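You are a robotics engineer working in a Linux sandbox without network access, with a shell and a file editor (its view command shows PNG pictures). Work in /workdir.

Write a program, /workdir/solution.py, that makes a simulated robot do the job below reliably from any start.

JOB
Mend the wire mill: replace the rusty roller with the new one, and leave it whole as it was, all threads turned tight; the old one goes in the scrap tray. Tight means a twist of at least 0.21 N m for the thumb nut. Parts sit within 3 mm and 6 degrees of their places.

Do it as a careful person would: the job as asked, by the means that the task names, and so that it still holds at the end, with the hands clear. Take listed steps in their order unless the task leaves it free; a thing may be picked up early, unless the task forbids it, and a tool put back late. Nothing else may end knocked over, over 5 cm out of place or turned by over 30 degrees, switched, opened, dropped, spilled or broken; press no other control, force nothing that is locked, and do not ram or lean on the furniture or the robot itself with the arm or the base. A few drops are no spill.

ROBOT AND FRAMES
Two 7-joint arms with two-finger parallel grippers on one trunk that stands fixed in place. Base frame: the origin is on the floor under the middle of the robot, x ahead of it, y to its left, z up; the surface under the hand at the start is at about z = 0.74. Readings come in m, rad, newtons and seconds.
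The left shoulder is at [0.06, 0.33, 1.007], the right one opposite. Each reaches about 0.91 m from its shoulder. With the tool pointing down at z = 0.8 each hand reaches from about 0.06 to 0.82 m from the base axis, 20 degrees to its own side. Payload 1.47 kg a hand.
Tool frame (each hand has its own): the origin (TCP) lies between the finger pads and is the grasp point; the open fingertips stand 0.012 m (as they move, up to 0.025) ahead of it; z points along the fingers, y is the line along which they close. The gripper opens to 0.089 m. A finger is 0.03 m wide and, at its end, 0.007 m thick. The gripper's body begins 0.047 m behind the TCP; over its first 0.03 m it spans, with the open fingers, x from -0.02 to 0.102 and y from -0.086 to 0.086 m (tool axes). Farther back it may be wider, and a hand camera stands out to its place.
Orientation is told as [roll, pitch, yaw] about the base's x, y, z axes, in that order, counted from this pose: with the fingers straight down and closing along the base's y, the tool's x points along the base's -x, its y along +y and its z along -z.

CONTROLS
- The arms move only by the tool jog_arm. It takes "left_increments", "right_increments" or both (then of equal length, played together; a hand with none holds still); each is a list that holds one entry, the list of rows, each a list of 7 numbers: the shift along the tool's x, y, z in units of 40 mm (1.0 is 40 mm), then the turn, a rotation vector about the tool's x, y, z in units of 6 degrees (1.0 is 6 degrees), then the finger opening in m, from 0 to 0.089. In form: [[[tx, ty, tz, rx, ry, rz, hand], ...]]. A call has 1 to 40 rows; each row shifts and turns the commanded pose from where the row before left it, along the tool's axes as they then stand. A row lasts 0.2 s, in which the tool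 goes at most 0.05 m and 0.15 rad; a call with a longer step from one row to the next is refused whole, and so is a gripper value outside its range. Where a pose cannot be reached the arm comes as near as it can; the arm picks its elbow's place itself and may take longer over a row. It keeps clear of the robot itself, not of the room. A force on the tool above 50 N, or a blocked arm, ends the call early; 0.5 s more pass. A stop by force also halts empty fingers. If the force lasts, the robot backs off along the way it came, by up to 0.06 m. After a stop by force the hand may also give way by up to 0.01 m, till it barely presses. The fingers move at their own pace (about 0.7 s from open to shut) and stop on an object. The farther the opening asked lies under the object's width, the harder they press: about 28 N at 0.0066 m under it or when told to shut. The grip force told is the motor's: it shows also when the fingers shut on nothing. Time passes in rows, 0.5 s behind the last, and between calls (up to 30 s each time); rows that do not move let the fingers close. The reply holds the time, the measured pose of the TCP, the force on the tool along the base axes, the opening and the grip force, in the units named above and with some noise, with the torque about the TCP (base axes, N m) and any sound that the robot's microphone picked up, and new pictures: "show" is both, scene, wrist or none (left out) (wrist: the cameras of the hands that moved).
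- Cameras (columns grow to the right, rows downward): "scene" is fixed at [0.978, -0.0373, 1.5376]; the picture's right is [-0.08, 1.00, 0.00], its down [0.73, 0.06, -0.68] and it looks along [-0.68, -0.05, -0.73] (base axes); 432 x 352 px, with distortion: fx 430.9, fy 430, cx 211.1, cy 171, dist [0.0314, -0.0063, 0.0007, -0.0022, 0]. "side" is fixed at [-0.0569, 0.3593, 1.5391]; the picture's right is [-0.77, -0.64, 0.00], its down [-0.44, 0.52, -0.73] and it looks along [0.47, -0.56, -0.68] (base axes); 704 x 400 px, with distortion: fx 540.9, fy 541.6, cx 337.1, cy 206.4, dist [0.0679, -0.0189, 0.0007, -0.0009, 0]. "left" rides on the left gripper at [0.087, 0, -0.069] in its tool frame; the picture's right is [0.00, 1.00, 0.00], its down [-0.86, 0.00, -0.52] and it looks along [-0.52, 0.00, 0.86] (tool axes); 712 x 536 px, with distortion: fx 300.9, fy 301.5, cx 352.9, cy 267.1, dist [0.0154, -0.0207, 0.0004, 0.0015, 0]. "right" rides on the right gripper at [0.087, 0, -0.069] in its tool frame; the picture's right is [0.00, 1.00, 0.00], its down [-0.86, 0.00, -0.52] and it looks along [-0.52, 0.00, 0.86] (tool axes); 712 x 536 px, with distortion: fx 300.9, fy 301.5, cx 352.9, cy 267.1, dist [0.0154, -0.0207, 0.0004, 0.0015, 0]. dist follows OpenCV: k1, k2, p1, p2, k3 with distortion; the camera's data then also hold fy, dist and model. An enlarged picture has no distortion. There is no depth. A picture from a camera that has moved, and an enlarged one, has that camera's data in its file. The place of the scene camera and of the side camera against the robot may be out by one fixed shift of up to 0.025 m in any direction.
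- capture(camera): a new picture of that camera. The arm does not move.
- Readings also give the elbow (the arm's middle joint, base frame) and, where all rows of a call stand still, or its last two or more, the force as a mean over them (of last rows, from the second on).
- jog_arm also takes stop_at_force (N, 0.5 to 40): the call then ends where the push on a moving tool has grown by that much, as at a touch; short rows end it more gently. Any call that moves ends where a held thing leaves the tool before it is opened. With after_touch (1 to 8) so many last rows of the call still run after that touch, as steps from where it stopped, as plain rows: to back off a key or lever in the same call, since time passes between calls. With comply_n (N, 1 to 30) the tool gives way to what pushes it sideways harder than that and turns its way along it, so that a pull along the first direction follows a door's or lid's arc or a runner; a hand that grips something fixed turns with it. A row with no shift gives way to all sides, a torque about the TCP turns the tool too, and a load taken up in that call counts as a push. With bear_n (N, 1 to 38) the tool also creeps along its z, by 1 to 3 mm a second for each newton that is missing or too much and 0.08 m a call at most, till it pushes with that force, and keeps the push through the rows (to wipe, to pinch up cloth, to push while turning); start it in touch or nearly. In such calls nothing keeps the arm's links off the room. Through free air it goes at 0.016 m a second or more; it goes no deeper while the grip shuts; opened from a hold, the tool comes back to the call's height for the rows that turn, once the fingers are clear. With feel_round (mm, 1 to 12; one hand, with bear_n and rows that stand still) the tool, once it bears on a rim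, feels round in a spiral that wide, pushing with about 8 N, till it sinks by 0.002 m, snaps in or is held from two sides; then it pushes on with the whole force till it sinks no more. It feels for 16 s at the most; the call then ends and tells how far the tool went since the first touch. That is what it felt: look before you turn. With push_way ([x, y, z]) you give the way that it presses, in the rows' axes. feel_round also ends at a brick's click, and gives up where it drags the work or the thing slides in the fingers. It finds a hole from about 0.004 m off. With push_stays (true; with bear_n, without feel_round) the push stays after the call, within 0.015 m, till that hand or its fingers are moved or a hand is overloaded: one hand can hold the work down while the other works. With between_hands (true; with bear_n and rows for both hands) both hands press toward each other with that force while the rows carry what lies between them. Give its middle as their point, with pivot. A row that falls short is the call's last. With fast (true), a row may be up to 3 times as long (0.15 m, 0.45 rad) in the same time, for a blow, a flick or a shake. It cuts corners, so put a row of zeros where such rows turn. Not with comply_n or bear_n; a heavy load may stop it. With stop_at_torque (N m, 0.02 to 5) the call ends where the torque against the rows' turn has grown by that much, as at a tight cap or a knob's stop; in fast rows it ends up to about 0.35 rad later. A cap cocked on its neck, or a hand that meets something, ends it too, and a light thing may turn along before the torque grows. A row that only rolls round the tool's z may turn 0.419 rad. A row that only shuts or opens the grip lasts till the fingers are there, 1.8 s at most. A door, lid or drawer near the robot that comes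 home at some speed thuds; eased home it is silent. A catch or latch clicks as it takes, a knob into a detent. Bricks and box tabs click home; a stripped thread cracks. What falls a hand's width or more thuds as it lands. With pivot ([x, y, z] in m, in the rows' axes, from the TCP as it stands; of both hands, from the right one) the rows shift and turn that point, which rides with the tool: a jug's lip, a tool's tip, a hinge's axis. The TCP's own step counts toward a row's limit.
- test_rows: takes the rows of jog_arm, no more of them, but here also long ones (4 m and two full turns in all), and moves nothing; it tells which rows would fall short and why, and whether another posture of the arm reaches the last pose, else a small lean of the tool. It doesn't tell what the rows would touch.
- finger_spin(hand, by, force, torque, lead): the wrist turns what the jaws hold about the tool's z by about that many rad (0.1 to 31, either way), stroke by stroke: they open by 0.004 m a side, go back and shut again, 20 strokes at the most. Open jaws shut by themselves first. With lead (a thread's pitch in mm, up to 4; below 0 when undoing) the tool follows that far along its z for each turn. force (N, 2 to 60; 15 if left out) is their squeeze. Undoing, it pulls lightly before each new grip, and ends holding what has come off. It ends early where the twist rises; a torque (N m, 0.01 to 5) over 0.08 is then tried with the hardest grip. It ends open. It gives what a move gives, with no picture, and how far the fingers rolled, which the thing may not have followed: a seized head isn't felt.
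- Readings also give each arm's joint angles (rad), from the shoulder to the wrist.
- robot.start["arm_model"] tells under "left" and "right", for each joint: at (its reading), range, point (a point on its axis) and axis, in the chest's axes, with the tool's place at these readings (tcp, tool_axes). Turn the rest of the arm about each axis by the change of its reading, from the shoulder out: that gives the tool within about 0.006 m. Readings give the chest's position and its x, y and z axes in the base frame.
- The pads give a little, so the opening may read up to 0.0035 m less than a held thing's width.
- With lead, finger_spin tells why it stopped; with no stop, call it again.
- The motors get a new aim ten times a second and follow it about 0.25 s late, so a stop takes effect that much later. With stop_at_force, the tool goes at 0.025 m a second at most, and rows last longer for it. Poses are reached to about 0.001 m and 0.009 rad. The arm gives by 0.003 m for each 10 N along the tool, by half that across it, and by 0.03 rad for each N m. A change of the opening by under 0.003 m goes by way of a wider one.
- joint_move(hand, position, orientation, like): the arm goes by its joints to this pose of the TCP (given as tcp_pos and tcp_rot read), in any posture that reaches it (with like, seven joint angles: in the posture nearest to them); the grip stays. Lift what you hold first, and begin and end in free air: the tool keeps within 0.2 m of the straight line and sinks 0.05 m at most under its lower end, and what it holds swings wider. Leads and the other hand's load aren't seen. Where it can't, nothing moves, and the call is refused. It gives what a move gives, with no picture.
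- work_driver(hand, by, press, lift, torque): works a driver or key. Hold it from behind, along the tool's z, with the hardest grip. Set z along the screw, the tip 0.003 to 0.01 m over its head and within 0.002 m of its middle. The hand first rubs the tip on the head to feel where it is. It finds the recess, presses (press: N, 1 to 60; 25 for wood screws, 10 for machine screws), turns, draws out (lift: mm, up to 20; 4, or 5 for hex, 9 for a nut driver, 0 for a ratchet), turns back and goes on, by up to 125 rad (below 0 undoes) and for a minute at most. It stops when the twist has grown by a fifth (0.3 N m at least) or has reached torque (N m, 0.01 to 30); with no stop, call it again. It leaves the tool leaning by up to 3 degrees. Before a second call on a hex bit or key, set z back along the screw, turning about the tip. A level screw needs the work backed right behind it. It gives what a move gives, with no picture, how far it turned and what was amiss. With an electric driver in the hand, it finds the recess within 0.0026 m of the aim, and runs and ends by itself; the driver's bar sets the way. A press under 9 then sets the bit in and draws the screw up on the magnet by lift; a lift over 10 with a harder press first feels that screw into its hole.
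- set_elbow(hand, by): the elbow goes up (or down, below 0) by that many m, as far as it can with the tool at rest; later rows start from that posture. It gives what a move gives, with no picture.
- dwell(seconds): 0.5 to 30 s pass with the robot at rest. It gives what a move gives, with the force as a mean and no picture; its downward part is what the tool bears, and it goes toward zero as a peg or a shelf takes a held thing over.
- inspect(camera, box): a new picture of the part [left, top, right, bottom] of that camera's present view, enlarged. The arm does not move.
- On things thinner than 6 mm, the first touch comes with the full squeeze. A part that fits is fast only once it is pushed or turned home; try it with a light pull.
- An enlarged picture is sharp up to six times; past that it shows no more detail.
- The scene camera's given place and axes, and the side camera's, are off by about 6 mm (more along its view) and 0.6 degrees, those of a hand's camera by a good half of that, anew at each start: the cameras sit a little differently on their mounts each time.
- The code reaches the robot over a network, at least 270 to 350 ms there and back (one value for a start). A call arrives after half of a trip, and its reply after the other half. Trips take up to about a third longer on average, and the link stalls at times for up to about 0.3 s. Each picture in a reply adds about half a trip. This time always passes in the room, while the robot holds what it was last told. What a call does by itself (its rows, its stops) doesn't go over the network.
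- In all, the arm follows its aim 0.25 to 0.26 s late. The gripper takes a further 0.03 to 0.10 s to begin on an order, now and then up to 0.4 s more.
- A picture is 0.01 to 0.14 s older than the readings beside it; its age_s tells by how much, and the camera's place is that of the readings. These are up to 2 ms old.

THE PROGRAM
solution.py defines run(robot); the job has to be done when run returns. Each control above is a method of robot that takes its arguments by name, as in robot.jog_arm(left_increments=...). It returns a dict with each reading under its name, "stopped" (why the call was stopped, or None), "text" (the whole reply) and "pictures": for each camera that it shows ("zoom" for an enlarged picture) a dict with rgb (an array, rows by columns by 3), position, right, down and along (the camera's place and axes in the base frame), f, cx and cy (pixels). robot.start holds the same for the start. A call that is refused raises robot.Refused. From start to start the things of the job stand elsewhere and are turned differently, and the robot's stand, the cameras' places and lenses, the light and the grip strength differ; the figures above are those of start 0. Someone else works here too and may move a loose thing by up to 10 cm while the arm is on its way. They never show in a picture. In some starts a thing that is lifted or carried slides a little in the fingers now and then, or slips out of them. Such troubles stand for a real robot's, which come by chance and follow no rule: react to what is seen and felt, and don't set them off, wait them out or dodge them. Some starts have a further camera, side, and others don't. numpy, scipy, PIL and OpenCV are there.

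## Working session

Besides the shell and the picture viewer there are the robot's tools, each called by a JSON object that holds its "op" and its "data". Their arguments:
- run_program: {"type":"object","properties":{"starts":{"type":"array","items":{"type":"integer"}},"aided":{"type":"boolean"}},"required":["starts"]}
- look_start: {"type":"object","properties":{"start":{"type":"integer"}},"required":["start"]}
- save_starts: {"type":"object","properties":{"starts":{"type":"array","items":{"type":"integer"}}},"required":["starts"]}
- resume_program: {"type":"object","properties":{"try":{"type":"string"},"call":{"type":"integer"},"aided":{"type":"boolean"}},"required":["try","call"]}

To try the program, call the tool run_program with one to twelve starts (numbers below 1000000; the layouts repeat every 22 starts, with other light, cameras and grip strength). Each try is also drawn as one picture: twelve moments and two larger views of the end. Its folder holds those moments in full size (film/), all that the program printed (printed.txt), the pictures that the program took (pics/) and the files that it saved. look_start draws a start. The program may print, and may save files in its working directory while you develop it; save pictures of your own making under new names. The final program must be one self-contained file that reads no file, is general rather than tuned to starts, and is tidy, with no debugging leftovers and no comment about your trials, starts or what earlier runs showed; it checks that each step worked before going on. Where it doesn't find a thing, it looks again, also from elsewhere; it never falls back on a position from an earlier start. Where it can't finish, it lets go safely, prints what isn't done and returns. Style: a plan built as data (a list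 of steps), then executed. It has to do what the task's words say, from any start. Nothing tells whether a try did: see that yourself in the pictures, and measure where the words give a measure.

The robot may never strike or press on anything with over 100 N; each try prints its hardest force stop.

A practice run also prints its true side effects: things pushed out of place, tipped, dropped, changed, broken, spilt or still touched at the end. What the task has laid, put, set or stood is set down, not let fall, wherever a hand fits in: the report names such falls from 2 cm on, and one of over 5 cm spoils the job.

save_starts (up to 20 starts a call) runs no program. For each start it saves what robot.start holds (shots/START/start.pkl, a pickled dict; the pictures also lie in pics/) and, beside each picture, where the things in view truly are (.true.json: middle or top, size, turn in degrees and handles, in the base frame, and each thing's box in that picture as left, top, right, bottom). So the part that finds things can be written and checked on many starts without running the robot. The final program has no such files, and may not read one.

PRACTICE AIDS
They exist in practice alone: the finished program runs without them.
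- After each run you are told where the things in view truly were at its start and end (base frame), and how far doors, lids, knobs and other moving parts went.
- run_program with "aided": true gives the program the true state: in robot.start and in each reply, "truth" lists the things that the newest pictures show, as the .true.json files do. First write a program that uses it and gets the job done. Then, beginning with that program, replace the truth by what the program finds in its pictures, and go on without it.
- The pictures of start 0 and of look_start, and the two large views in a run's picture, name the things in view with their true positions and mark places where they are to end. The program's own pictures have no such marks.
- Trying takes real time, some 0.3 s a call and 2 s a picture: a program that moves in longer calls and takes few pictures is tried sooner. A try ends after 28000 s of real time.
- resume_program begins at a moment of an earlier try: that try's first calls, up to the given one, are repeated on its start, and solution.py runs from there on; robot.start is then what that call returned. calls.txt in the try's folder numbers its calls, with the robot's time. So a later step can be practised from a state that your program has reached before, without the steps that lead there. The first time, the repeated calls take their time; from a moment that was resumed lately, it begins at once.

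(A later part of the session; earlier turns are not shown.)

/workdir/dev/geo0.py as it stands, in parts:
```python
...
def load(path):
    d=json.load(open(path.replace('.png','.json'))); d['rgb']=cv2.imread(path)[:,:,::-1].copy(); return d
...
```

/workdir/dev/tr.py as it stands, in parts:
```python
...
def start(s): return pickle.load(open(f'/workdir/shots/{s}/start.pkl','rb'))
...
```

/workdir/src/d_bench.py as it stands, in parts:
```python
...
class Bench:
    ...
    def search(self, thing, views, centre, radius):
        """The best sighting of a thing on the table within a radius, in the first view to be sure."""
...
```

```bash
cd /workdir; for s in 27 30; do echo "######## $s"; grep -v "  sight" runs/016_start$s/log.txt | grep -B7 -A22 "TROUBLE.*slipped" | cut -c1-330 | sed 's/ q \[.*ez [0-9.]*//' ; done
```

```text
######## 27
 498.3 #219     jog l 1  [0.5026, 0.2358, 0.7727] [  -0.1    0.1 -134.8] F [-0.8, 1.0, -0.6] Tz 0.0 w 0.0482 0.1 
 499.3 #220     jog l 1  [0.5018, 0.2356, 0.7718] [   0.3    0.1 -134.9] F [0.8, -0.3, 0.3] Tz 0.02 w 0.0482 0.1 
 499.3 #220 settle [-0.402  0.28  -0.1   -0.287  0.114  0.148]
 500.7 #221     jog l 1  [0.5016, 0.2356, 0.7717] [   0.2    0.2 -134.9] F [1.8, 0.2, 0.0] Tz 0.03 w 0.0296 25.1 
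 502.1 #222     jog l 3  [0.5016, 0.2369, 0.8114] [   0.2    0.  -134.9] F [-0.3, 0.1, -6.0] Tz -0.03 w 0.0296 24.9 
 502.1 #222 travel left cruise 0.960 spare 0.0010 rows 19 [ 0.611 -0.373  0.908  2.73 ]
 506.0 #223     jog l 19  [0.537, 0.2033, 0.9599] [   0.4   -0.2 -159.6] F [-2.0, -1.9, -0.3] Tz 0.01 w 0.0204 0.0 heard: thud | stopped in row 9 (left hand): the held thing left the tool; the commanded pose is now the measured one
 506.0 #223 TROUBLE put back the grooved roller the grooved roller slipped out of the left hand
 506.0 #223 ===== clear the hand
 507.1 #224     jog l 1  [0.5378, 0.2052, 0.9607] [   0.4   -0.1 -159.3] F [-0.5, 0.5, -0.8] Tz 0.01 w 0.0411 0.1 
 508.6 #225     jog l 3  [0.537, 0.2058, 0.9908] [   0.4    0.  -159.4] F [0.4, 0.5, -0.3] Tz 0.01 w 0.0411 0.1 
 509.8 #226     jog l 2  [0.537, 0.2048, 1.0359] [   0.4   -0.1 -159.3] F [-0.5, -0.7, -0.3] Tz 0.03 w 0.0411 0.1 
 509.8 #226 ===== put back the grooved roller
 509.8 #226 TROUBLE put back the grooved roller no hand can get at the grooved roller
 509.8 #226 ===== clear the hand
 511.5 #227     jog l 4  [0.5376, 0.2048, 1.0655] [   0.4    0.  -159.3] F [0.9, 0.4, 0.9] Tz -0.01 w 0.0411 0.1 
 512.7 #228     jog l 2  [0.537, 0.205, 1.1096] [   0.4   -0.1 -159.3] F [-0.4, 0.5, 0.1] Tz 0.0 w 0.0411 0.1 
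 512.7 #228 ===== put back the grooved roller
 512.7 #228 TROUBLE put back the grooved roller no hand can get at the grooved roller
 512.7 #228 ===== clear the hand
 514.3 #229     jog l 4  [0.5381, 0.205, 1.1403] [   0.4   -0.1 -159.3] F [0.4, 0.1, 0.2] Tz 0.02 w 0.0411 0.0 
 515.5 #230     jog l 2  [0.5377, 0.2052, 1.1843] [   0.4    0.  -159.3] F [1.9, 0.8, 0.1] Tz 0.02 w 0.0411 0.0 
 515.5 #230 ===== put back the grooved roller
 515.5 #230 TROUBLE put back the grooved roller no hand can get at the grooved roller
 515.5 #230 ===== clear the hand
 517.2 #231     jog l 4  [0.5376, 0.2047, 1.2151] [   0.5    0.  -159.3] F [0.3, 0.1, -0.4] Tz 0.02 w 0.0411 0.1 
 518.6 #232     jog l 2  [0.5382, 0.2057, 1.2554] [   0.5    0.  -159.3] F [0.3, -0.4, 0.3] Tz -0.02 w 0.0411 0.0 
 518.6 #232 ===== withdraw the hand
 518.6 #232 travel left cruise 1.100 spare 0.0250 rows 13 [0.3   0.436 1.1   3.142]
 522.1 #233     jog l 13  [0.3313, 0.4551, 1.1012] [  -0.1    0.1 -155.1] F [-1.2, -1.0, -0.1] Tz -0.01 w 0.0411 0.1 
######## 30
 129.4 #50     jog l 13  [0.5198, 0.0003, 0.9119] [  0.3   0.2 -43.2] F [-0.8, 1.4, 0.1] Tz 0.02 w 0.0297 25.1 
 129.4 #50 stroke crank-side nut turned -4.69 height 7.49 False
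 130.8 #51     jog l 3 {'stop_at_force': 5} [0.5208, 0.0007, 0.9175] [  0.3   0.2 -43.3] F [0.3, 0.0, -1.2] Tz 0.02 w 0.0297 24.7 
 132.1 #52     jog l 2  [0.5206, 0.0003, 0.9373] [  0.3   0.2 -43.3] F [0.5, -0.4, -0.8] Tz 0.03 w 0.0297 24.8 
 132.1 #52 spot crank-side nut [-0.02  -0.12   0.011  0.     0.     2.356]
 132.1 #52 travel left cruise 0.940 spare 0.0016 rows 36 [ 0.412 -0.594  0.818  2.197]
 147.2 #53     jog l 36  [0.4008, 0.0994, 0.9286] [ 0.3  0.6 92. ] F [0.6, 0.7, -0.5] Tz 0.01 w 0.0199 0.1 heard: thud | stopped in row 34 (left hand): the held thing left the tool; the commanded pose is now the measured one
 147.2 #53 TROUBLE unscrew the crank-side nut the crank-side nut slipped out of the left hand
 147.2 #53 ===== clear the hand
 148.4 #54     jog l 1  [0.4012, 0.0991, 0.93] [ 0.2  0.7 92.1] F [-0.1, -0.1, 0.1] Tz -0.01 w 0.0405 0.0 
 149.8 #55     jog l 3  [0.4008, 0.0997, 0.9603] [ 0.2  0.6 92.1] F [0.0, 0.8, -0.2] Tz 0.02 w 0.0405 0.1 
 151.0 #56     jog l 2  [0.4015, 0.0995, 1.0048] [ 0.2  0.7 92.1] F [1.1, 0.3, 0.4] Tz -0.01 w 0.0405 0.0 
 151.0 #56 ===== unscrew the crank-side nut
 151.0 #56 ===== unscrew the other nut
 151.0 #56 travel left cruise 0.944 spare 0.0024 rows 7 [ 0.492 -0.357  0.944  1.222]
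 153.3 #57     jog l 7  [0.5211, 0.1574, 0.9442] [ 0.  -0.1 49.4] F [-0.6, -0.2, 0.1] Tz 0.0 w 0.0413 0.0 
 154.6 #58     jog l 1  [0.521, 0.1576, 0.9441] [ 0.  -0.1 49.5] F [-0.4, -0.3, 0.4] Tz -0.02 w 0.048 0.1 
 155.6 #59     jog l 1  [0.5206, 0.1598, 0.9295] [ 0.  -0.1 49.6] F [0.3, -0.8, -0.1] Tz 0.0 w 0.048 0.0 
 156.6 #60     jog l 1  [0.5209, 0.1582, 0.9287] [ 0.  -0.1 49.5] F [0.6, 0.0, 0.1] Tz 0.04 w 0.048 0.0 
 156.6 #60 settle [ 0.148 -0.251  0.3    0.    -0.115  0.066]
 158.4 #61     jog l 5 {'stop_at_force': 5} [0.521, 0.1585, 0.9037] [-0.2  0.4 49.5] F [0.5, 0.1, 0.5] Tz 0.0 w 0.048 0.2 
 159.9 #62     jog l 2  [0.5207, 0.1584, 0.9036] [-0.1  0.4 27.2] F [0.2, 0.8, 0.3] Tz 0.0 w 0.0408 0.0 
 159.9 #62 settle [ 0.128 -0.019  0.4    0.115  0.401 -0.   ]
 161.1 #63     jog l 1  [0.5202, 0.159, 0.9036] [-0.1  0.5 27.3] F [-2.3, 1.3, 2.2] Tz -0.02 w 0.0306 26.4 
 164.5 #64     jog l 13  [0.5203, 0.1589, 0.9046] [  0.    0.  -37.3] F [0.2, 3.4, -2.8] Tz -0.03 w 0.0296 24.9 
 164.5 #64 stroke other nut turned -4.64 height 0.92 False
 168.9 #65     jog l 13  [0.52, 0.1577, 0.9057] [ 0.1  0.4 53.4] F [0.1, -0.5, 0.4] Tz -0.01 w 0.0408 0.0 
 169.9 #66     jog l 1  [0.5213, 0.1585, 0.9044] [-0.2 -0.2 53.5] F [0.1, 0.2, 0.9] Tz -0.01 w 0.0408 0.0 
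 169.9 #66 settle [-0.315 -0.383  0.524  0.229 -0.172 -0.114]
 171.1 #67     jog l 1  [0.5201, 0.1591, 0.9043] [-0.1 -0.1 53.5] F [-2.4, 1.7, 0.2] Tz 0.01 w 0.0296 24.9 
--
 310.3 #129 settle [-0.025 -0.208  0.5    0.     0.172 -0.052]
 311.6 #130     jog l 1  [0.5204, 0.0794, 0.8618] [ 0.   0.2 89.9] F [-1.9, -0.1, 0.6] Tz -0.04 w 0.0294 27.0 
 313.1 #131     jog l 3 {'stop_at_force': 16} [0.5205, 0.0801, 0.8747] [ 0.1  0.1 89.8] F [-0.8, 0.0, -5.8] Tz 0.02 w 0.0294 26.5 
 314.6 #132     jog l 4 {'stop_at_force': 16} [0.5208, 0.0795, 0.8911] [ 0.1  0.  89.9] F [-0.2, -0.5, -5.8] Tz -0.02 w 0.0294 26.7 
 314.6 #132 spot grooved roller [0.16  0.08  0.015 0.    0.    2.356]
 314.6 #132 travel left cruise 0.960 spare 0.0109 rows 25 [ 0.679 -0.65   0.821  4.575]
 326.6 #133     jog l 25  [0.6004, -0.0797, 0.821] [  -0.1    0.3 -135.5] F [0.1, -0.1, 0.5] Tz -0.01 w 0.0198 0.1 heard: thud | stopped in row 25 (left hand): the held thing left the tool; the commanded pose is now the measured one
 326.6 #133 TROUBLE take out the grooved roller the grooved roller slipped out of the left hand
 326.6 #133 ===== clear the hand
 327.8 #134     jog l 1  [0.6005, -0.0796, 0.8211] [  -0.1    0.3 -135.4] F [-0.6, -0.3, -0.9] Tz -0.02 w 0.0408 0.0 
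 329.2 #135     jog l 3  [0.6007, -0.0798, 0.8514] [  -0.1    0.3 -135.4] F [0.2, 0.6, -0.3] Tz 0.03 w 0.0408 0.2 
 330.4 #136     jog l 2  [0.6009, -0.0793, 0.8952] [  -0.1    0.3 -135.4] F [-0.3, 0.4, -0.4] Tz 0.02 w 0.0408 0.0 
 330.4 #136 ===== take out the grooved roller
 330.4 #136 ===== lay the rusty roller in the scrap tray
 330.4 #136 travel left cruise 0.935 spare 0.0018 rows 22 [ 0.524 -0.498  0.932  2.067]
 336.3 #137     jog l 22  [0.5203, 0.0791, 0.9323] [ 0.1  0.1 89.9] F [0.2, -0.1, -0.2] Tz 0.02 w 0.0408 0.1 
 337.5 #138     jog l 1  [0.5204, 0.0791, 0.9323] [ 0.1  0.1 90. ] F [-0.6, -0.2, 0.2] Tz 0.0 w 0.0475 0.0 
 337.5 #139       truth grooved roller (0.743, -0.161, 0.755) 125.0 180
 337.5 #139       truth wire mill leaflet (0.848, 0.053, 0.873) -89.0 0
 337.5 #139 view left
 339.5 #140     jog l 2  [0.5206, 0.08, 0.9068] [ 0.1  0.  90. ] F [-0.9, -0.1, -0.5] Tz 0.0 w 0.0475 0.0 
 339.5 #140 settle [-0.524 -0.006 -0.1   -0.115  0.    -0.166]
 343.5 #141     jog l 16 {'stop_at_force': 5} [0.5198, 0.0808, 0.8316] [ 0.1  0.  89.5] F [-1.2, 0.5, 0.2] Tz 0.03 w 0.0475 0.1 
 344.5 #142     jog l 1  [0.5208, 0.0788, 0.8322] [-0.4  0.2 90. ] F [-0.4, 0.0, 0.1] Tz 0.01 w 0.0475 0.0 
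 345.5 #143     jog l 1  [0.5205, 0.0797, 0.8321] [-0.1 -0.4 89.5] F [-0.6, -0.1, 0.1] Tz -0.06 w 0.0475 0.1 
 345.5 #143 settle [-0.224  0.093 -0.4    0.116 -0.401  0.35 ]
 347.0 #144     jog l 1  [0.5204, 0.0798, 0.8321] [ 0.2 -0.2 89.7] F [-2.6, 0.2, 1.2] Tz 0.04 w 0.0301 27.1 
 348.4 #145     jog l 3 {'stop_at_force': 16} [0.5205, 0.0799, 0.8402] [ 0.2 -0.3 89.8] F [-2.3, 0.6, -6.7] Tz 0.02 w 0.0301 27.4 
 351.4 #146     jog l 11 {'stop_at_force': 16} [0.5213, 0.0793, 0.895] [-0.2  0.4 89.9] F [-0.1, -0.5, -6.1] Tz 0.06 w 0.0301 26.6 
 351.4 #146 travel left cruise 0.946 spare 0.0043 rows 13 [ 0.574 -0.969  0.866  2.542]
--
 385.8 #162     jog l 1  [0.6308, 0.1882, 0.7722] [   0.2   -0.3 -112.6] F [-0.3, -0.6, 0.2] Tz -0.02 w 0.0485 0.0 
 386.8 #163     jog l 1  [0.6309, 0.1891, 0.7713] [   0.2    0.2 -112.6] F [-0.2, 0.1, 0.0] Tz 0.02 w 0.0485 0.0 
 386.8 #163 settle [ 0.181  0.038  0.4   -0.229  0.172  0.024]
 388.3 #164     jog l 1  [0.6307, 0.1893, 0.7714] [   0.1    0.2 -112.5] F [-0.7, 0.5, 1.2] Tz 0.04 w 0.0293 24.6 
 389.8 #165     jog l 3  [0.6321, 0.1889, 0.8151] [   0.1    0.3 -112.6] F [-0.5, 0.8, 1.0] Tz -0.01 w 0.0304 0.1 
 389.8 #165 travel left cruise 0.960 spare 0.0010 rows 28 [ 0.524 -0.499  0.908  2.067]
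 393.5 #166     jog l 28  [0.6323, 0.1887, 0.8141] [   0.1    0.3 -112.6] F [0.6, 0.0, 3.0] Tz 0.01 w 0.0203 0.0 stopped in row 1 (left hand): the held thing left the tool; the commanded pose is now the measured one
 393.5 #166 TROUBLE put in the new roller the new roller slipped out of the left hand
 393.5 #166 ===== clear the hand
 394.9 #167     jog l 1  [0.6304, 0.1893, 0.8113] [  -0.1    0.3 -112.6] F [0.3, 0.4, 0.4] Tz 0.0 w 0.0414 0.1 
 396.5 #168     jog l 4  [0.63, 0.1887, 0.8409] [  -0.1    0.3 -112.6] F [0.0, -0.3, 0.2] Tz -0.01 w 0.0414 0.1 
 397.7 #169     jog l 2  [0.6304, 0.1891, 0.8858] [  -0.1    0.3 -112.6] F [0.2, -0.2, -0.5] Tz -0.03 w 0.0414 0.1 
 397.7 #169 ===== put in the new roller
 397.7 #169 travel left cruise 0.847 spare 0.0250 rows 2 [ 0.589 -0.243  0.847  4.561]
 399.0 #170     jog l 2  [0.6322, 0.1883, 0.8465] [  -0.2   -0.2 -112.5] F [-0.4, 0.9, -1.3] Tz 0.02 w 0.0414 0.2 
 400.2 #171     jog l 1  [0.6325, 0.1888, 0.8473] [  -0.1   -0.3 -112.6] F [-0.1, -0.1, 0.2] Tz 0.0 w 0.0484 0.2 
 400.2 #172       truth new roller (0.637, 0.194, 0.755) 69.0 0
 400.2 #172 view left
 403.3 #173     jog l 1  [0.6348, 0.1885, 0.8462] [   0.4    0.6 -111.1] F [-0.4, 0.4, 0.0] Tz -0.01 w 0.0484 0.0 
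 404.3 #174     jog l 1  [0.6361, 0.1891, 0.8476] [  -0.1   -0.4 -111.1] F [0.0, 0.0, -0.1] Tz 0.01 w 0.0484 0.1 
 404.3 #174 settle [-0.126  0.121 -0.9    0.115 -0.401  0.009]
 408.3 #175     jog l 16 {'stop_at_force': 5} [0.6361, 0.189, 0.7724] [  -0.1    0.  -111.1] F [0.2, 0.6, 0.0] Tz 0.0 w 0.0484 0.1 
 409.3 #176     jog l 1  [0.6362, 0.1894, 0.7711] [  -0.1    0.  -111.1] F [-0.1, 0.0, -0.3] Tz 0.01 w 0.0484 0.1 
 410.3 #177     jog l 1  [0.6361, 0.1893, 0.7723] [  -0.1    0.  -111.1] F [1.1, 0.0, 0.1] Tz 0.0 w 0.0484 0.0 
 411.3 #178     jog l 1  [0.6361, 0.1893, 0.7722] [  -0.1    0.  -111.1] F [0.4, -0.2, 0.5] Tz 0.01 w 0.0484 0.0 
 411.3 #178 settle [ 0.06   0.049 -0.5    0.115  0.     0.009]
 412.8 #179     jog l 1  [0.6358, 0.1899, 0.7709] [   0.4    0.  -111.1] F [-1.6, 0.1, 0.4] Tz -0.02 w 0.0301 25.6 
 414.3 #180     jog l 3  [0.636, 0.1892, 0.8107] [   0.4    0.  -111.1] F [-0.7, -0.3, -5.9] Tz 0.0 w 0.0301 25.0 
 414.3 #180 travel left cruise 0.960 spare 0.0010 rows 28 [ 0.525 -0.499  0.908  2.067]
 423.1 #181     jog l 28  [0.521, 0.078, 0.9078] [ 0.4 -0.1 89.8] F [-0.2, -0.3, -5.7] Tz 0.0 w 0.0301 25.8 
```

```bash
cd /workdir; python3 - <<'EOF'
import re,glob
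import numpy as np
from PIL import Image, ImageDraw
runs=sorted(glob.glob('runs/01[56]_start*'))
W,H=520,200
im=Image.new('RGB',(W*3,H*5),'white'); d=ImageDraw.Draw(im)
cols=['red','green','blue','gray','orange','purple','black']
for k,r in enumerate(runs):
    ox,oy=(k%3)*W,(k//3)*H
    L=[(float(l.split()[0]),l.split('jog ')[1][0],np.array(re.search(r' q \[(.*?)\]',l).group(1).split(),float)) for l in open(r+'/log.txt') if '    jog' in l]
    s=max('lr',key=lambda s:sum(x[1]==s for x in L)); L=[x for x in L if x[1]==s]
    d.rectangle([ox,oy,ox+W-1,oy+H-1],outline='gray'); d.line([ox,oy+H/2,ox+W,oy+H/2],fill='lightgray'); d.text((ox+3,oy+3),r+' '+s,fill='black')
    for j in (0,1,2,4):
        d.line([(ox+x[0]/2,oy+H/2-x[2][j]*30) for x in L],fill=cols[j])
im.save('v/q.png')
EOF
python3 -c "
import pickle;s=pickle.load(open('shots/0/start.pkl','rb'));import pprint;pprint.pprint(s['arm_model'],width=200)"
```

```text
{'left': {'at': [0.91752, -0.3379, -0.26075, 1.8504, -0.08604, 1.61844, -2.47523],
          'axis': [[0.0, 0.0, -1.0], [0.7941, 0.6078, 0.0], [0.2015, -0.2632, -0.9435], [0.6194, 0.7804, -0.0855], [-0.7849, 0.6178, -0.0475], [0.6185, 0.7858, 0.0004], [-0.0002, -0.0004, 1.0]],
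          'point': [[0.06, 0.33, 0.0], [0.06, 0.33, 0.0], [0.001, 0.4071, 0.2764], [0.0408, 0.3774, 0.2932], [0.3108, 0.1732, 0.3867], [0.3108, 0.1732, 0.3867], [0.3706, 0.1263, 0.2897]],
          'range': [[-3.05433, 3.05433], [-2.02458, 2.05949], [-3.05433, 3.05433], [-0.05236, 3.15905], [-3.05433, 3.05433], [-1.65806, 3.10669], [-3.05433, 3.05433]],
          'slides': [False, False, False, False, False, False, False],
          'tcp': [0.3706, 0.1263, 0.1399],
          'tool_axes': [[-1.0, 0.0004, -0.0002], [0.0004, 1.0, 0.0004], [0.0002, 0.0004, -1.0]]},
 'right': {'at': [1.3542, -0.64228, -0.76271, 2.10173, -0.42708, 1.53851, -2.42583],
           'axis': [[0.0, 0.0, 1.0], [-0.9766, 0.2149, 0.0], [-0.1288, -0.5851, 0.8007], [-0.5871, 0.6957, 0.4139], [0.7544, 0.6557, -0.032], [-0.656, 0.7547, -0.0001], [0.0003, 0.0001, -1.0]],
           'point': [[0.06, -0.33, 0.0], [0.06, -0.33, 0.0], [0.0223, -0.5014, 0.2346], [0.0642, -0.4795, 0.2573], [0.3454, -0.2777, 0.3169], [0.3454, -0.2777, 0.3169], [0.4027, -0.2278, 0.2199]],
           'range': [[-3.05433, 3.05433], [-2.02458, 2.05949], [-3.05433, 3.05433], [-0.05236, 3.15905], [-3.05433, 3.05433], [-1.65806, 3.10669], [-3.05433, 3.05433]],
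           'slides': [False, False, False, False, False, False, False],
           'tcp': [0.4028, -0.2278, 0.0701],
           'tool_axes': [[-1.0, 0.0002, -0.0003], [0.0002, 1.0, 0.0001], [0.0003, 0.0001, -1.0]]}}
```

View /workdir/v/q.png

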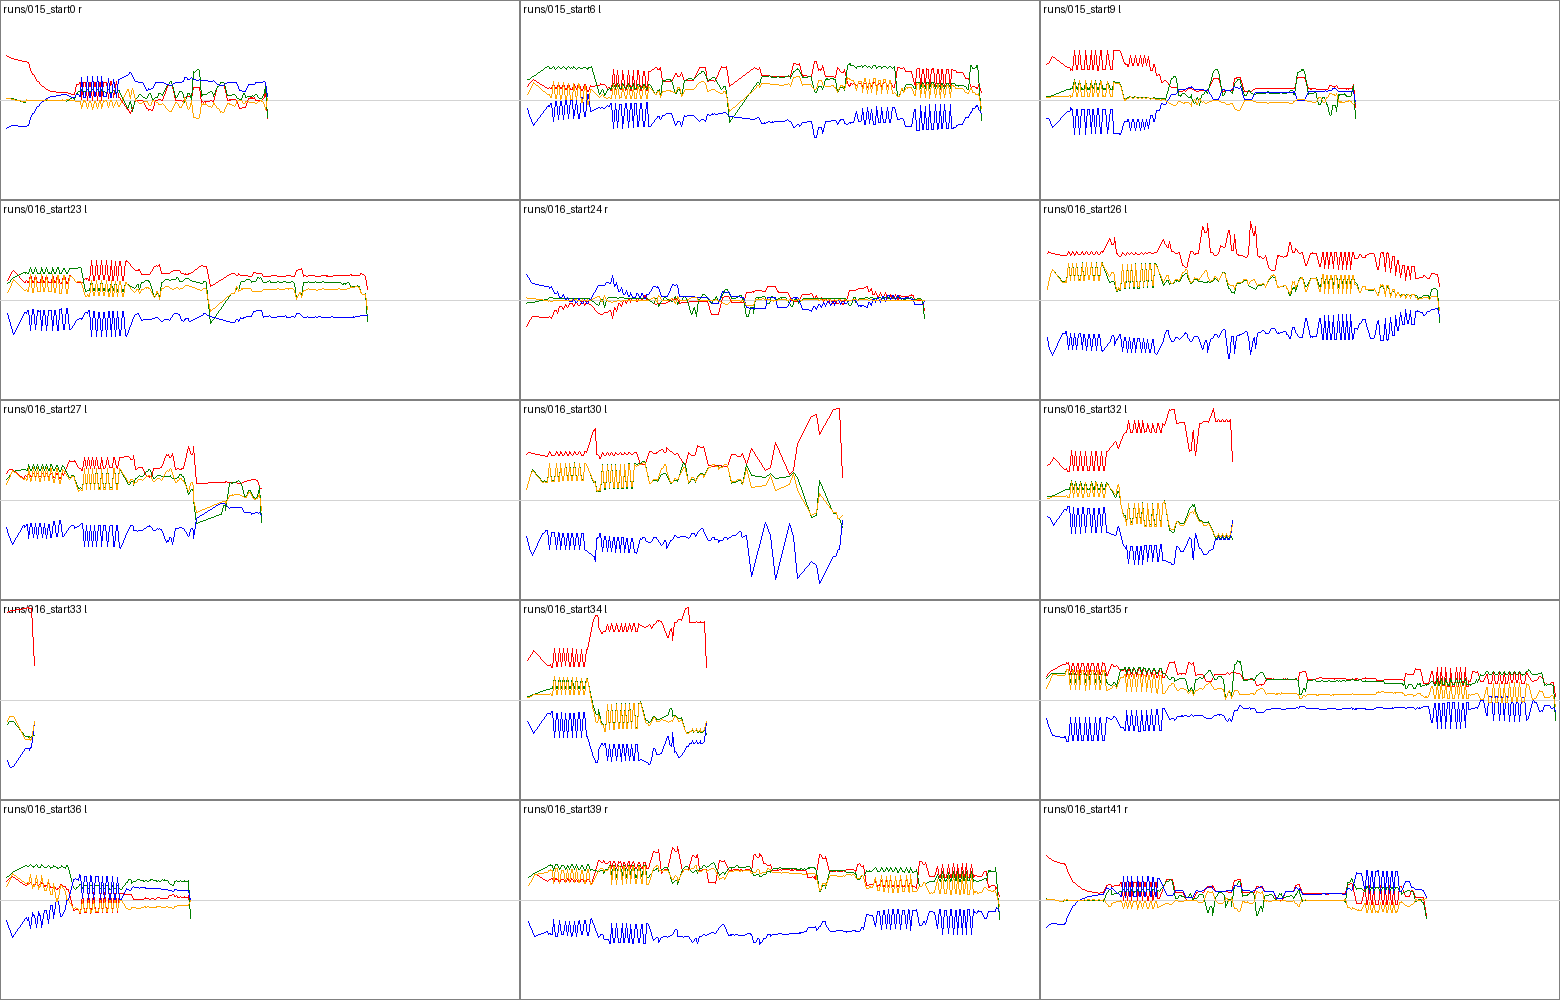

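```bash
cd /workdir; for s in 23 24 26 27 30 35 39 41; do echo "######## $s"; grep "hold \|put in \|lowered\|on stud\|TROUBLE" runs/016_start$s/log.txt | grep -v "=====" | cut -c1-130 | awk '{$2="";print}' | sed 's/crank-side/cs/; s/ roller//' | head -48; done | head -230
```

```text
######## 23
153.0  hold cs nut 1.04 [-0.074 0.398 15.953 0.054 -0.279 -4.798]
159.5  lowered True [ 0.066 0.197 -0.051 0.263 0.213 0. ]
268.9  hold other nut 0.96 [-0.003 0.361 16.279 0.146 0.649 1.383]
275.0  lowered True [-0.413 -0.069 -0.077 -0.027 0.135 -0.174]
308.1  hold bridge 0.93 [ -0.099 0.41 16.784 -0.626 -0.578 179.989]
314.4  lowered True [ 0.216 -0.836 -0.08 -0.148 0.055 0.012]
347.9  hold grooved 0.75 [ 0.929 0.452 17.293 -1.384 0.495 179.963]
354.3  lowered True [-0.42 -0.438 0.019 0.085 0.079 0.212]
402.5  hold rusty 0.81 [ 0.78 0.411 15.905 0.38 -0.078 179.98 ]
409.3  lowered True [ 0.069 -0.214 0.097 0.049 -0.356 -0.089]
443.5  hold rusty 0.74 [ 0.469 -1.019 14.216 -0.171 -0.592 -0.2 ]
450.9  lowered True [ 0.089 0.261 2.69 0.057 -0.19 0.084]
480.3  hold new 0.81 [ 0.785 0.421 16.315 0.314 0.26 179.978]
498.1  put in True [-0.343 0.164 -0.18 -0.165 0.314 -0.062]
526.4  hold grooved 0.80 [ 1.86 0.442 18.145 -1.011 -0.062 179.885]
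539.7  put in False [ 1.123 0.529 1.035 -0.077 -0.472 0.191]
541.9  hold grooved 0.82 [ 1.749 0.397 18.293 -1.748 0.326 179.825]
557.4  put in False [-0.051 0.343 1.255 -0.093 -0.541 -0.092]
559.6  hold grooved 0.79 [ 1.97 0.443 17.989 -2.123 0.093 179.956]
570.9  put in False [ 0.257 0.074 0.344 -0.059 0.023 -0.015]
573.2  hold grooved 0.80 [ 1.972 0.425 18.002 -2.32 -0.232 179.948]
584.4  put in True [ 0.176 1.299 0.953 -0.084 -0.275 0.095]
606.7  hold bridge 0.94 [ 1.368 0.291 16.451 0.473 -0.254 -179.962]
616.5  put in False [ 0.597 -0.179 -0.152 -0.277 -0.015 0.054]
618.7  hold bridge 0.96 [ 1.392 0.275 16.563 0.867 -0.004 -179.976]
631.5  put in False [ 0.764 -0.219 -0.044 -0.118 0.021 0.039]
633.8  hold bridge 0.95 [ 1.483 0.265 16.499 1.274 0.175 -179.947]
646.6  put in False [ 0.719 -0.337 -0.015 -0.175 -0.009 0.067]
648.7  hold bridge 0.90 [ 1.536 0.206 16.241 1.475 0.615 -179.977]
664.3  put in False [ 0.204 0.651 -0.08 -0.125 0.264 0.038]
666.3  hold bridge 0.95 [ 1.608 0.249 16.275 2.027 0.583 -179.945]
679.5  put in False [ 1.229 0.902 -0.334 -0.032 0.084 0.122]
681.5  hold bridge 0.92 [ 1.9 0.259 16.345 4.847 -0.122 -179.893]
697.1  put in False [ 1.494 0.733 -0.001 -0.194 0.294 0.057]
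699.4  hold bridge 0.94 [ 3.792 0.286 15.089 17.931 0.967 -179.069]
714.8  put in False [ 1.008 -0.028 -0.272 0.205 0.252 0.114]
716.8  TROUBLE put back the bridge the left arm fell short of its aim
718.5  TROUBLE clear the hand the left arm was stopped: stopped in row 5 (left hand): the force on the tool passed its limit
720.7  TROUBLE put back the bridge the bridge slipped out of the left hand
725.0  TROUBLE put back the bridge no hand can get at the bridge
727.8  TROUBLE put back the bridge no hand can get at the bridge
######## 24
157.8  hold cs nut 0.99 [-1.087 -0.479 15.751 0.121 -0.344 50.282]
163.9  lowered True [ 0.853 -0.228 -0.161 -0.09 0.125 -0.188]
267.3  hold other nut 0.97 [-1.197 -0.323 15.834 -1.218 -1.729 70.758]
273.3  lowered True [-0.446 -0.166 0.035 -0.099 -0.216 0.045]
304.1  hold bridge 0.98 [ 0.516 -0.28 16.909 -0.172 -0.131 0.083]
310.3  lowered True [ 0.625 0.136 -0.207 -0. -0.017 0.028]
342.4  hold grooved 0.79 [-0.198 -0.304 18.015 -0.046 -0.351 -0.072]
348.7  lowered True [-0.174 0.285 -0.017 0.161 0.336 -0.071]
382.9  hold rusty 0.75 [-0.786 -0.312 17.72 0.397 -0.031 -0.093]
392.4  lowered True [-0.074 -1.095 -0.022 0.176 -0.031 0.13 ]
423.9  hold new 0.80 [ 0.274 -0.28 17.286 0.302 -0.467 -179.998]
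440.8  put in True [-0.371 0.08 0.481 0.104 0.094 0.003]
471.8  hold grooved 0.75 [ 0.025 -0.249 16.913 -0.536 0.386 -0.106]
487.1  put in True [-0.086 0.147 0.109 0.038 0.044 0.094]
514.5  hold bridge 0.91 [ 0.688 -0.114 17.122 -2.471 0.031 -0.061]
529.4  put in True [ 0.281 0.588 -0.324 0.05 -0.081 0.028]
565.0  hold cs nut 0.99 [ 0.074 -0.273 15.583 -0.006 0.057 59.96 ]
576.2  on stud [ 0.346 -0.197 -7.718 -0.261 0.159 -0.072]
677.6  hold other nut 1.03 [-0.084 -0.211 16.657 -0.294 -0.116 59.818]
686.7  on stud [ 0.083 0.187 -7.244 -0.302 0.05 -0.081]
######## 26
139.0  hold cs nut 0.98 [ 0.217 0.863 16.547 -0.083 -0.136 47.704]
145.2  lowered True [ 0.561 -0.914 -0.348 -0.035 -0.096 0.277]
248.8  hold other nut 1.04 [ 0.409 0.884 16.257 -0.014 0.123 58.468]
255.1  lowered True [ 0.461 -0.698 -0.261 0.109 -0.187 -0.094]
285.7  hold bridge 1.01 [ 0.856 0.763 16.227 0.424 0.658 -179.901]
291.9  lowered True [-0.46 0.489 -0.012 -0.154 -0.131 -0.235]
325.2  hold grooved 0.80 [ -0.358 0.918 16.882 1.176 0.54 -179.659]
331.4  lowered True [-1.073 -0.448 0.22 0.06 -0.053 0.065]
360.1  hold rusty 0.82 [ 0.552 0.871 16.26 0.184 -0.793 179.801]
367.8  lowered True [ 0.023 -0.019 0.048 0.104 -0.232 -0.163]
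392.9  hold new 0.76 [ 0.024 0.764 17.312 0.028 -1.009 179.92 ]
411.2  put in True [-0.503 0.701 0.01 -0.045 0.131 0.038]
435.0  hold grooved 0.77 [ 0.697 0.934 17.242 -0.736 -0.978 179.937]
446.4  put in True [ 0.111 0.656 0.632 -0.065 -0.355 0.053]
474.6  hold bridge 0.91 [ 0.434 0.729 17.268 0.199 0.543 179.909]
489.5  put in True [ 0.373 -0.033 -0.028 -0.116 0.012 0.023]
519.9  hold cs nut 0.99 [ 0.674 0.942 16.459 0.277 -0.242 29.986]
525.9  on stud [-1.296 0.775 -8.848 -0.246 -0.275 -0.067]
540.1  hold cs nut 0.99 [ 0.043 1.07 15.988 0.382 -0.302 29.984]
552.6  on stud [-1.371 1.406 -7.315 -0.188 0.039 -0.078]
660.7  hold other nut 1.06 [ 1.289 0.867 15.697 0.466 -1.359 89.96 ]
669.6  on stud [-0.563 0.918 -7.326 0.073 -0.168 0.023]
######## 27
139.5  hold cs nut 0.96 [ 0.059 0.673 16.323 0.006 -0.354 2.333]
145.7  lowered True [-0.936 0.701 0.281 0.209 0.17 -0.093]
256.8  hold other nut 0.95 [ 0.408 0.686 16.219 -0.17 0.253 10.077]
263.6  lowered True [-0.156 0.061 -0.621 0.074 0.021 -0.136]
292.4  hold bridge 0.97 [ 1.661 0.539 16.831 0.51 -0.11 -179.87 ]
298.3  lowered True [ 0.15 0.108 4.473 0.045 0.153 -0.18 ]
333.2  hold grooved 0.77 [ 0.194 0.613 17.185 -0.385 0.614 -179.957]
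340.6  lowered True [ 1.121 0.103 -0.282 0.105 -0.246 -0.069]
376.8  hold rusty 0.81 [ 0.614 0.555 17.623 -1.627 -0.563 179.959]
383.4  lowered True [-0.12 -0.849 0.395 -0.157 0.119 0.114]
417.2  hold rusty 0.75 [-0.176 -1.468 18.27 -2.506 -0.307 -0.366]
426.7  lowered True [-0.383 0.891 0.512 -0.014 -0.012 -0.321]
458.0  hold new 0.79 [ -0.58 0.572 16.476 -0.088 0.444 -179.917]
476.8  put in True [ 0.117 0.63 -0.024 -0.003 -0.231 0.132]
506.0  TROUBLE put back the grooved the grooved roller slipped out of the left hand
509.8  TROUBLE put back the grooved no hand can get at the grooved roller
512.7  TROUBLE put back the grooved no hand can get at the grooved roller
515.5  TROUBLE put back the grooved no hand can get at the grooved roller
######## 30
147.2  TROUBLE unscrew the cs nut the crank-side nut slipped out of the left hand
241.1  hold other nut 0.94 [-1.614 -0.355 15.08 0.549 -2.163 57.033]
247.5  lowered True [-0.52 -0.081 0.077 0.179 0.336 0.07 ]
283.7  hold bridge 1.10 [ 0.774 -0.177 16.407 -0.32 0.255 -179.861]
289.9  lowered True [ 0.951 -0.406 -0.207 -0.009 -0.204 0.108]
326.6  TROUBLE take out the grooved the grooved roller slipped out of the left hand
355.6  hold rusty 0.86 [ -0.862 -0.214 16.633 -0.787 0.448 -179.966]
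363.2  lowered True [ 0.12 -0.397 0.575 0.17 0.014 -0.375]
393.5  TROUBLE put in the new the new roller slipped out of the left hand
423.1  hold new 0.81 [ -1.244 -0.186 15.253 -0.282 0.471 -179.911]
439.1  put in True [-0.417 0.188 -0.448 -0.101 0.066 -0.078]
627.1  TROUBLE put back the grooved no hand can get at the grooved roller
634.8  TROUBLE put back the grooved no hand can get at the grooved roller
635.9  TROUBLE clear the hand the left arm fell short of its aim
635.9  TROUBLE put back the grooved no hand can get at the grooved roller
637.0  TROUBLE clear the hand the left arm fell short of its aim
637.0  TROUBLE put back the grooved no hand can get at the grooved roller
638.1  TROUBLE clear the hand the left arm fell short of its aim
######## 35
142.0  hold cs nut 0.96 [-0.164 0.134 15.843 -0.74 -1.689 52.352]
148.2  lowered True [ 0.08 0.801 -0.04 -0.137 0.007 -0.149]
258.6  hold other nut 0.85 [-0.907 0.155 16.307 -0.365 -0.388 76.819]
265.1  lowered True [-0.653 -0.124 -0.213 0.124 0.132 0.068]
296.4  hold bridge 0.93 [ 0.133 0.27 16.84 0.108 0.427 -0.055]
302.7  lowered True [-1.054 -0.227 -0.042 -0.509 -0.203 -0.077]
332.1  hold grooved 0.71 [-1.067 0.103 16.505 -0.48 0.57 -0.096]
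338.8  lowered True [0.856 0.003 0.1 0.079 0.284 0.219]
370.7  hold rusty 0.75 [-0.561 0.244 15.177 0.224 0.606 -0.087]
378.3  lowered True [ 0.193 -0.966 0.931 0.005 0.033 -0.012]
406.9  hold new 0.74 [11.495 0.152 15.384 -0.717 -0.025 0.099]
423.5  put in True [ 0.403 0.06 -0.121 -0.029 0.086 -0.29 ]
452.1  hold grooved 0.70 [ 0.122 0.143 16.427 -0.412 -0.485 -0.122]
466.5  put in False [ 0.362 0.146 0.028 -0.526 -0.198 -0.11 ]
468.8  hold grooved 0.68 [ 0.058 0.146 16.449 -0.582 -0.782 -0.043]
481.1  put in False [-0.22 -0.097 0.246 -0.01 -0.495 0.029]
483.3  hold grooved 0.67 [ 0.082 0.14 16.529 -0.874 -0.774 -0.033]
495.2  put in False [ 0.005 0.31 0.022 -0.188 -0.257 0.093]
497.6  hold grooved 0.66 [ 0.073 0.213 16.525 -1.39 -1. 0.035]
510.9  put in True [ 0.166 -0.61 -0.161 -0.015 -0.311 0.044]
534.7  hold bridge 0.96 [ 0.044 0.155 16.752 -0.178 -0.163 -0.021]
548.5  put in False [ 0.393 1.024 -0.25 -0.064 -0.048 0.05 ]
550.5  hold bridge 0.82 [ 0.026 0.014 16.973 2.33 -0.294 -0.033]
565.4  put in False [ 0.116 0.344 -0.428 0.038 -0.067 0.041]
567.5  hold bridge 0.90 [ 0.031 0.137 16.935 1.924 -0.227 -0.016]
579.2  put in False [ 0.401 -0.057 -0.48 0.206 0.004 -0.056]
582.0  hold bridge 0.97 [ 0.038 0.131 16.86 1.724 -0.243 0.002]
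595.6  put in False [ 0.112 -0.269 -0.359 -0.167 0.043 0.02 ]
597.8  hold bridge 0.96 [ 0.05 0.135 16.876 1.556 -0.318 -0.006]
608.2  put in False [-0.152 -0.21 -0.542 -0.335 -0.032 0.011]
610.3  hold bridge 0.96 [ 0.002 0.242 16.897 -0.401 -0.227 0.04 ]
625.2  put in False [-0.63 0.743 -0.209 -0. 0.003 0.052]
627.3  hold bridge 0.85 [ 0.021 0.193 16.919 -0.017 -0.256 0.009]
640.1  put in False [-0.302 0.449 -0.083 -0.017 -0.027 0.022]
642.3  hold bridge 0.86 [ 0.018 0.011 16.984 2.101 -0.429 -0.004]
651.9  put in False [ 0.749 0.41 -0.408 -0.076 0.086 0.02 ]
654.7  hold bridge 0.84 [-0.144 0.105 17.136 2.359 -0.6 0.091]
668.4  put in False [ 1.34 0.249 -0.359 -0.045 0.039 -0.169]
670.5  hold bridge 0.88 [ 0.823 0.194 17.029 -1.115 -5.643 0.168]
685.4  put in False [ 0.892 -0.913 0.071 -0.538 0.486 0.005]
687.6  hold bridge 0.86 [ 0.672 -0.127 17.094 4.162 -6.235 0.482]
699.5  put in True [ 2.154 1.012 -20.383 0.152 0.12 0.388]
700.8  hold bridge 0.96 [ 0.622 -0.024 16.68 4.211 -6.389 0.318]
710.3  put in True [ 2.735 2.579 -21.03 -0.126 0.358 -0.32 ]
711.6  hold bridge 0.99 [ 0.595 0.01 16.634 4.278 -6.732 0.281]
723.0  put in True [-1.903 0.147 -1.422 0.128 -0.014 0.031]
742.1  TROUBLE screw on the cs nut the fingers missed the crank-side nut
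767.0  hold cs nut 0.97 [-0.423 0.275 16.321 -0.138 0.215 -0.514]
######## 39
156.7  hold cs nut 1.06 [ 0.563 0.439 16.21 -0.061 -0.018 13.724]
163.1  lowered True [-0.9 -0.492 0.49 -0.076 0.073 0.252]
267.7  hold other nut 1.00 [-0.373 0.532 16.581 -0.09 -1.044 14.964]
273.9  lowered True [ 0.434 -0.757 -0.082 0.22 0.105 0.211]
305.0  hold bridge 0.98 [ -0.284 0.482 16.57 -0.156 -0.143 -179.879]
311.2  lowered True [ 1.696 0.927 -0.07 -0.091 0.015 0.162]
344.0  hold grooved 0.77 [ -1.469 0.475 17.546 1.201 0.544 -179.786]
350.8  lowered True [ 0.004 0.095 -0.261 -0.053 -0.037 0.071]
377.8  hold rusty 0.83 [ -1.371 0.363 16.915 -0.253 0.835 -179.893]
386.0  lowered True [-0.166 -0.095 0.09 -0.155 -0.162 0.088]
417.5  hold new 0.78 [ -0.832 0.449 16.136 -0.113 0.097 -179.726]
434.2  put in False [ 0.063 0.368 0.035 -0.052 -0.1 0.163]
437.7  hold new 0.79 [ -0.536 0.479 15.909 -0.788 0.269 -179.777]
456.7  put in True [ 0.024 0.498 -0.296 -0.116 0.216 -0.004]
475.2  TROUBLE put back the grooved the fingers met something on their way to the grooved roller
505.2  hold grooved 0.78 [ 0.689 0.416 16.898 0.82 0.784 -179.959]
521.1  put in False [-0.014 0.386 0.39 0.097 -0.237 0.156]
523.3  hold grooved 0.77 [ -0.075 0.361 17.937 -2.198 -0.129 179.83 ]
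538.5  put in True [ 0.056 0.304 -13.669 -0.147 -0.025 -0.095]
540.2  hold grooved 0.80 [ 0.47 0.434 17.424 1.546 0.39 -179.916]
552.1  put in True [ 0.736 0.612 -14.676 0.13 0.218 0.198]
553.7  hold grooved 0.77 [ 0.485 0.457 17.268 0.72 0.67 -179.793]
571.0  put in True [ 1.488 1.65 -7.316 -0.263 0.342 0.27 ]
572.8  hold grooved 0.79 [ 1.654 0.411 13.84 16.626 -3.684 178.979]
586.4  put in True [ 0.613 1.096 -0.701 -0.165 0.289 0.094]
618.7  hold bridge 0.93 [ -1.224 0.259 16.293 0.303 -0.283 -179.9 ]
633.6  put in False [ 0.595 -0.034 -0.2 0.106 -0.078 0.103]
635.7  hold bridge 0.91 [ -1.309 0.243 16.266 0.424 0.243 -179.97 ]
647.7  put in False [ 0.319 -0.168 -0.127 0.269 -0.041 0.033]
649.8  hold bridge 0.87 [ -1.251 0.534 16.66 0.607 -7.575 -179.68 ]
666.0  put in True [-0.433 0.678 -0.608 -0.13 -0.379 0.179]
693.9  hold cs nut 1.02 [-1.244 0.513 16.202 0. 0.017 29.649]
704.0  on stud [-0.834 0.281 -7.798 -0.119 0.016 0.12 ]
819.0  hold other nut 1.04 [-0.4 0.5 16.611 0.613 -0.169 30.216]
828.0  on stud [-0.369 0.293 -7.592 -0.288 -0.004 0.007]
######## 41
133.4  hold cs nut 1.10 [-0.195 -0.18 15.29 -0.212 -0.136 82.175]
139.7  lowered True [-0.597 0.389 0.61 0.171 0.041 -0.374]
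253.9  hold other nut 1.03 [ 0.005 -0.303 15.534 -0.791 -0.307 100.25 ]
260.4  lowered True [ 0.04 -0.713 0.568 -0.25 0.197 -0.209]
293.9  hold bridge 1.07 [ 0.159 -0.326 16.587 -0.178 0.163 0.035]
300.2  lowered True [-0.419 0.104 -0.187 0.006 -0.066 -0.144]
334.7  hold grooved 0.79 [ 0.275 -0.309 16.848 -0.364 -0.367 -0.167]
341.0  lowered True [-0.242 0.468 0.256 -0.037 0.035 0.071]
371.4  hold rusty 0.83 [-0.25 -0.316 19.434 -1.238 1.149 0.053]
379.2  lowered True [ 0.247 -0.129 0.781 0.149 0.347 0.136]
405.8  hold new 0.77 [ 0.822 -0.272 16.513 -0.367 0.522 0.029]
424.0  put in True [-0.51 -0.098 -0.277 -0.195 0.121 0.013]
448.8  hold grooved 0.77 [ 0.655 -0.308 16.478 -0.225 -1.232 -0.136]
461.3  put in True [ 0.529 -0.088 0.071 -0.342 -0.2 0.073]
490.3  hold bridge 0.94 [ 0.272 -0.242 16.397 -0.173 0.368 -0.078]
502.6  put in True [ 0.287 0.292 -0.105 -0.059 0.081 0.019]
525.3  hold cs nut 1.01 [-0.393 -0.153 16.678 0.208 -0.059 0.066]
533.6  on stud [ 0.02 -0.292 -7.922 0.093 -0.059 -0.034]
633.2  hold other nut 1.07 [ -0.042 -0.293 15.787 -0.036 0.042 119.905]
642.7  on stud [-0.354 -0.451 -8.013 -0.33 0.165 -0.456]
```

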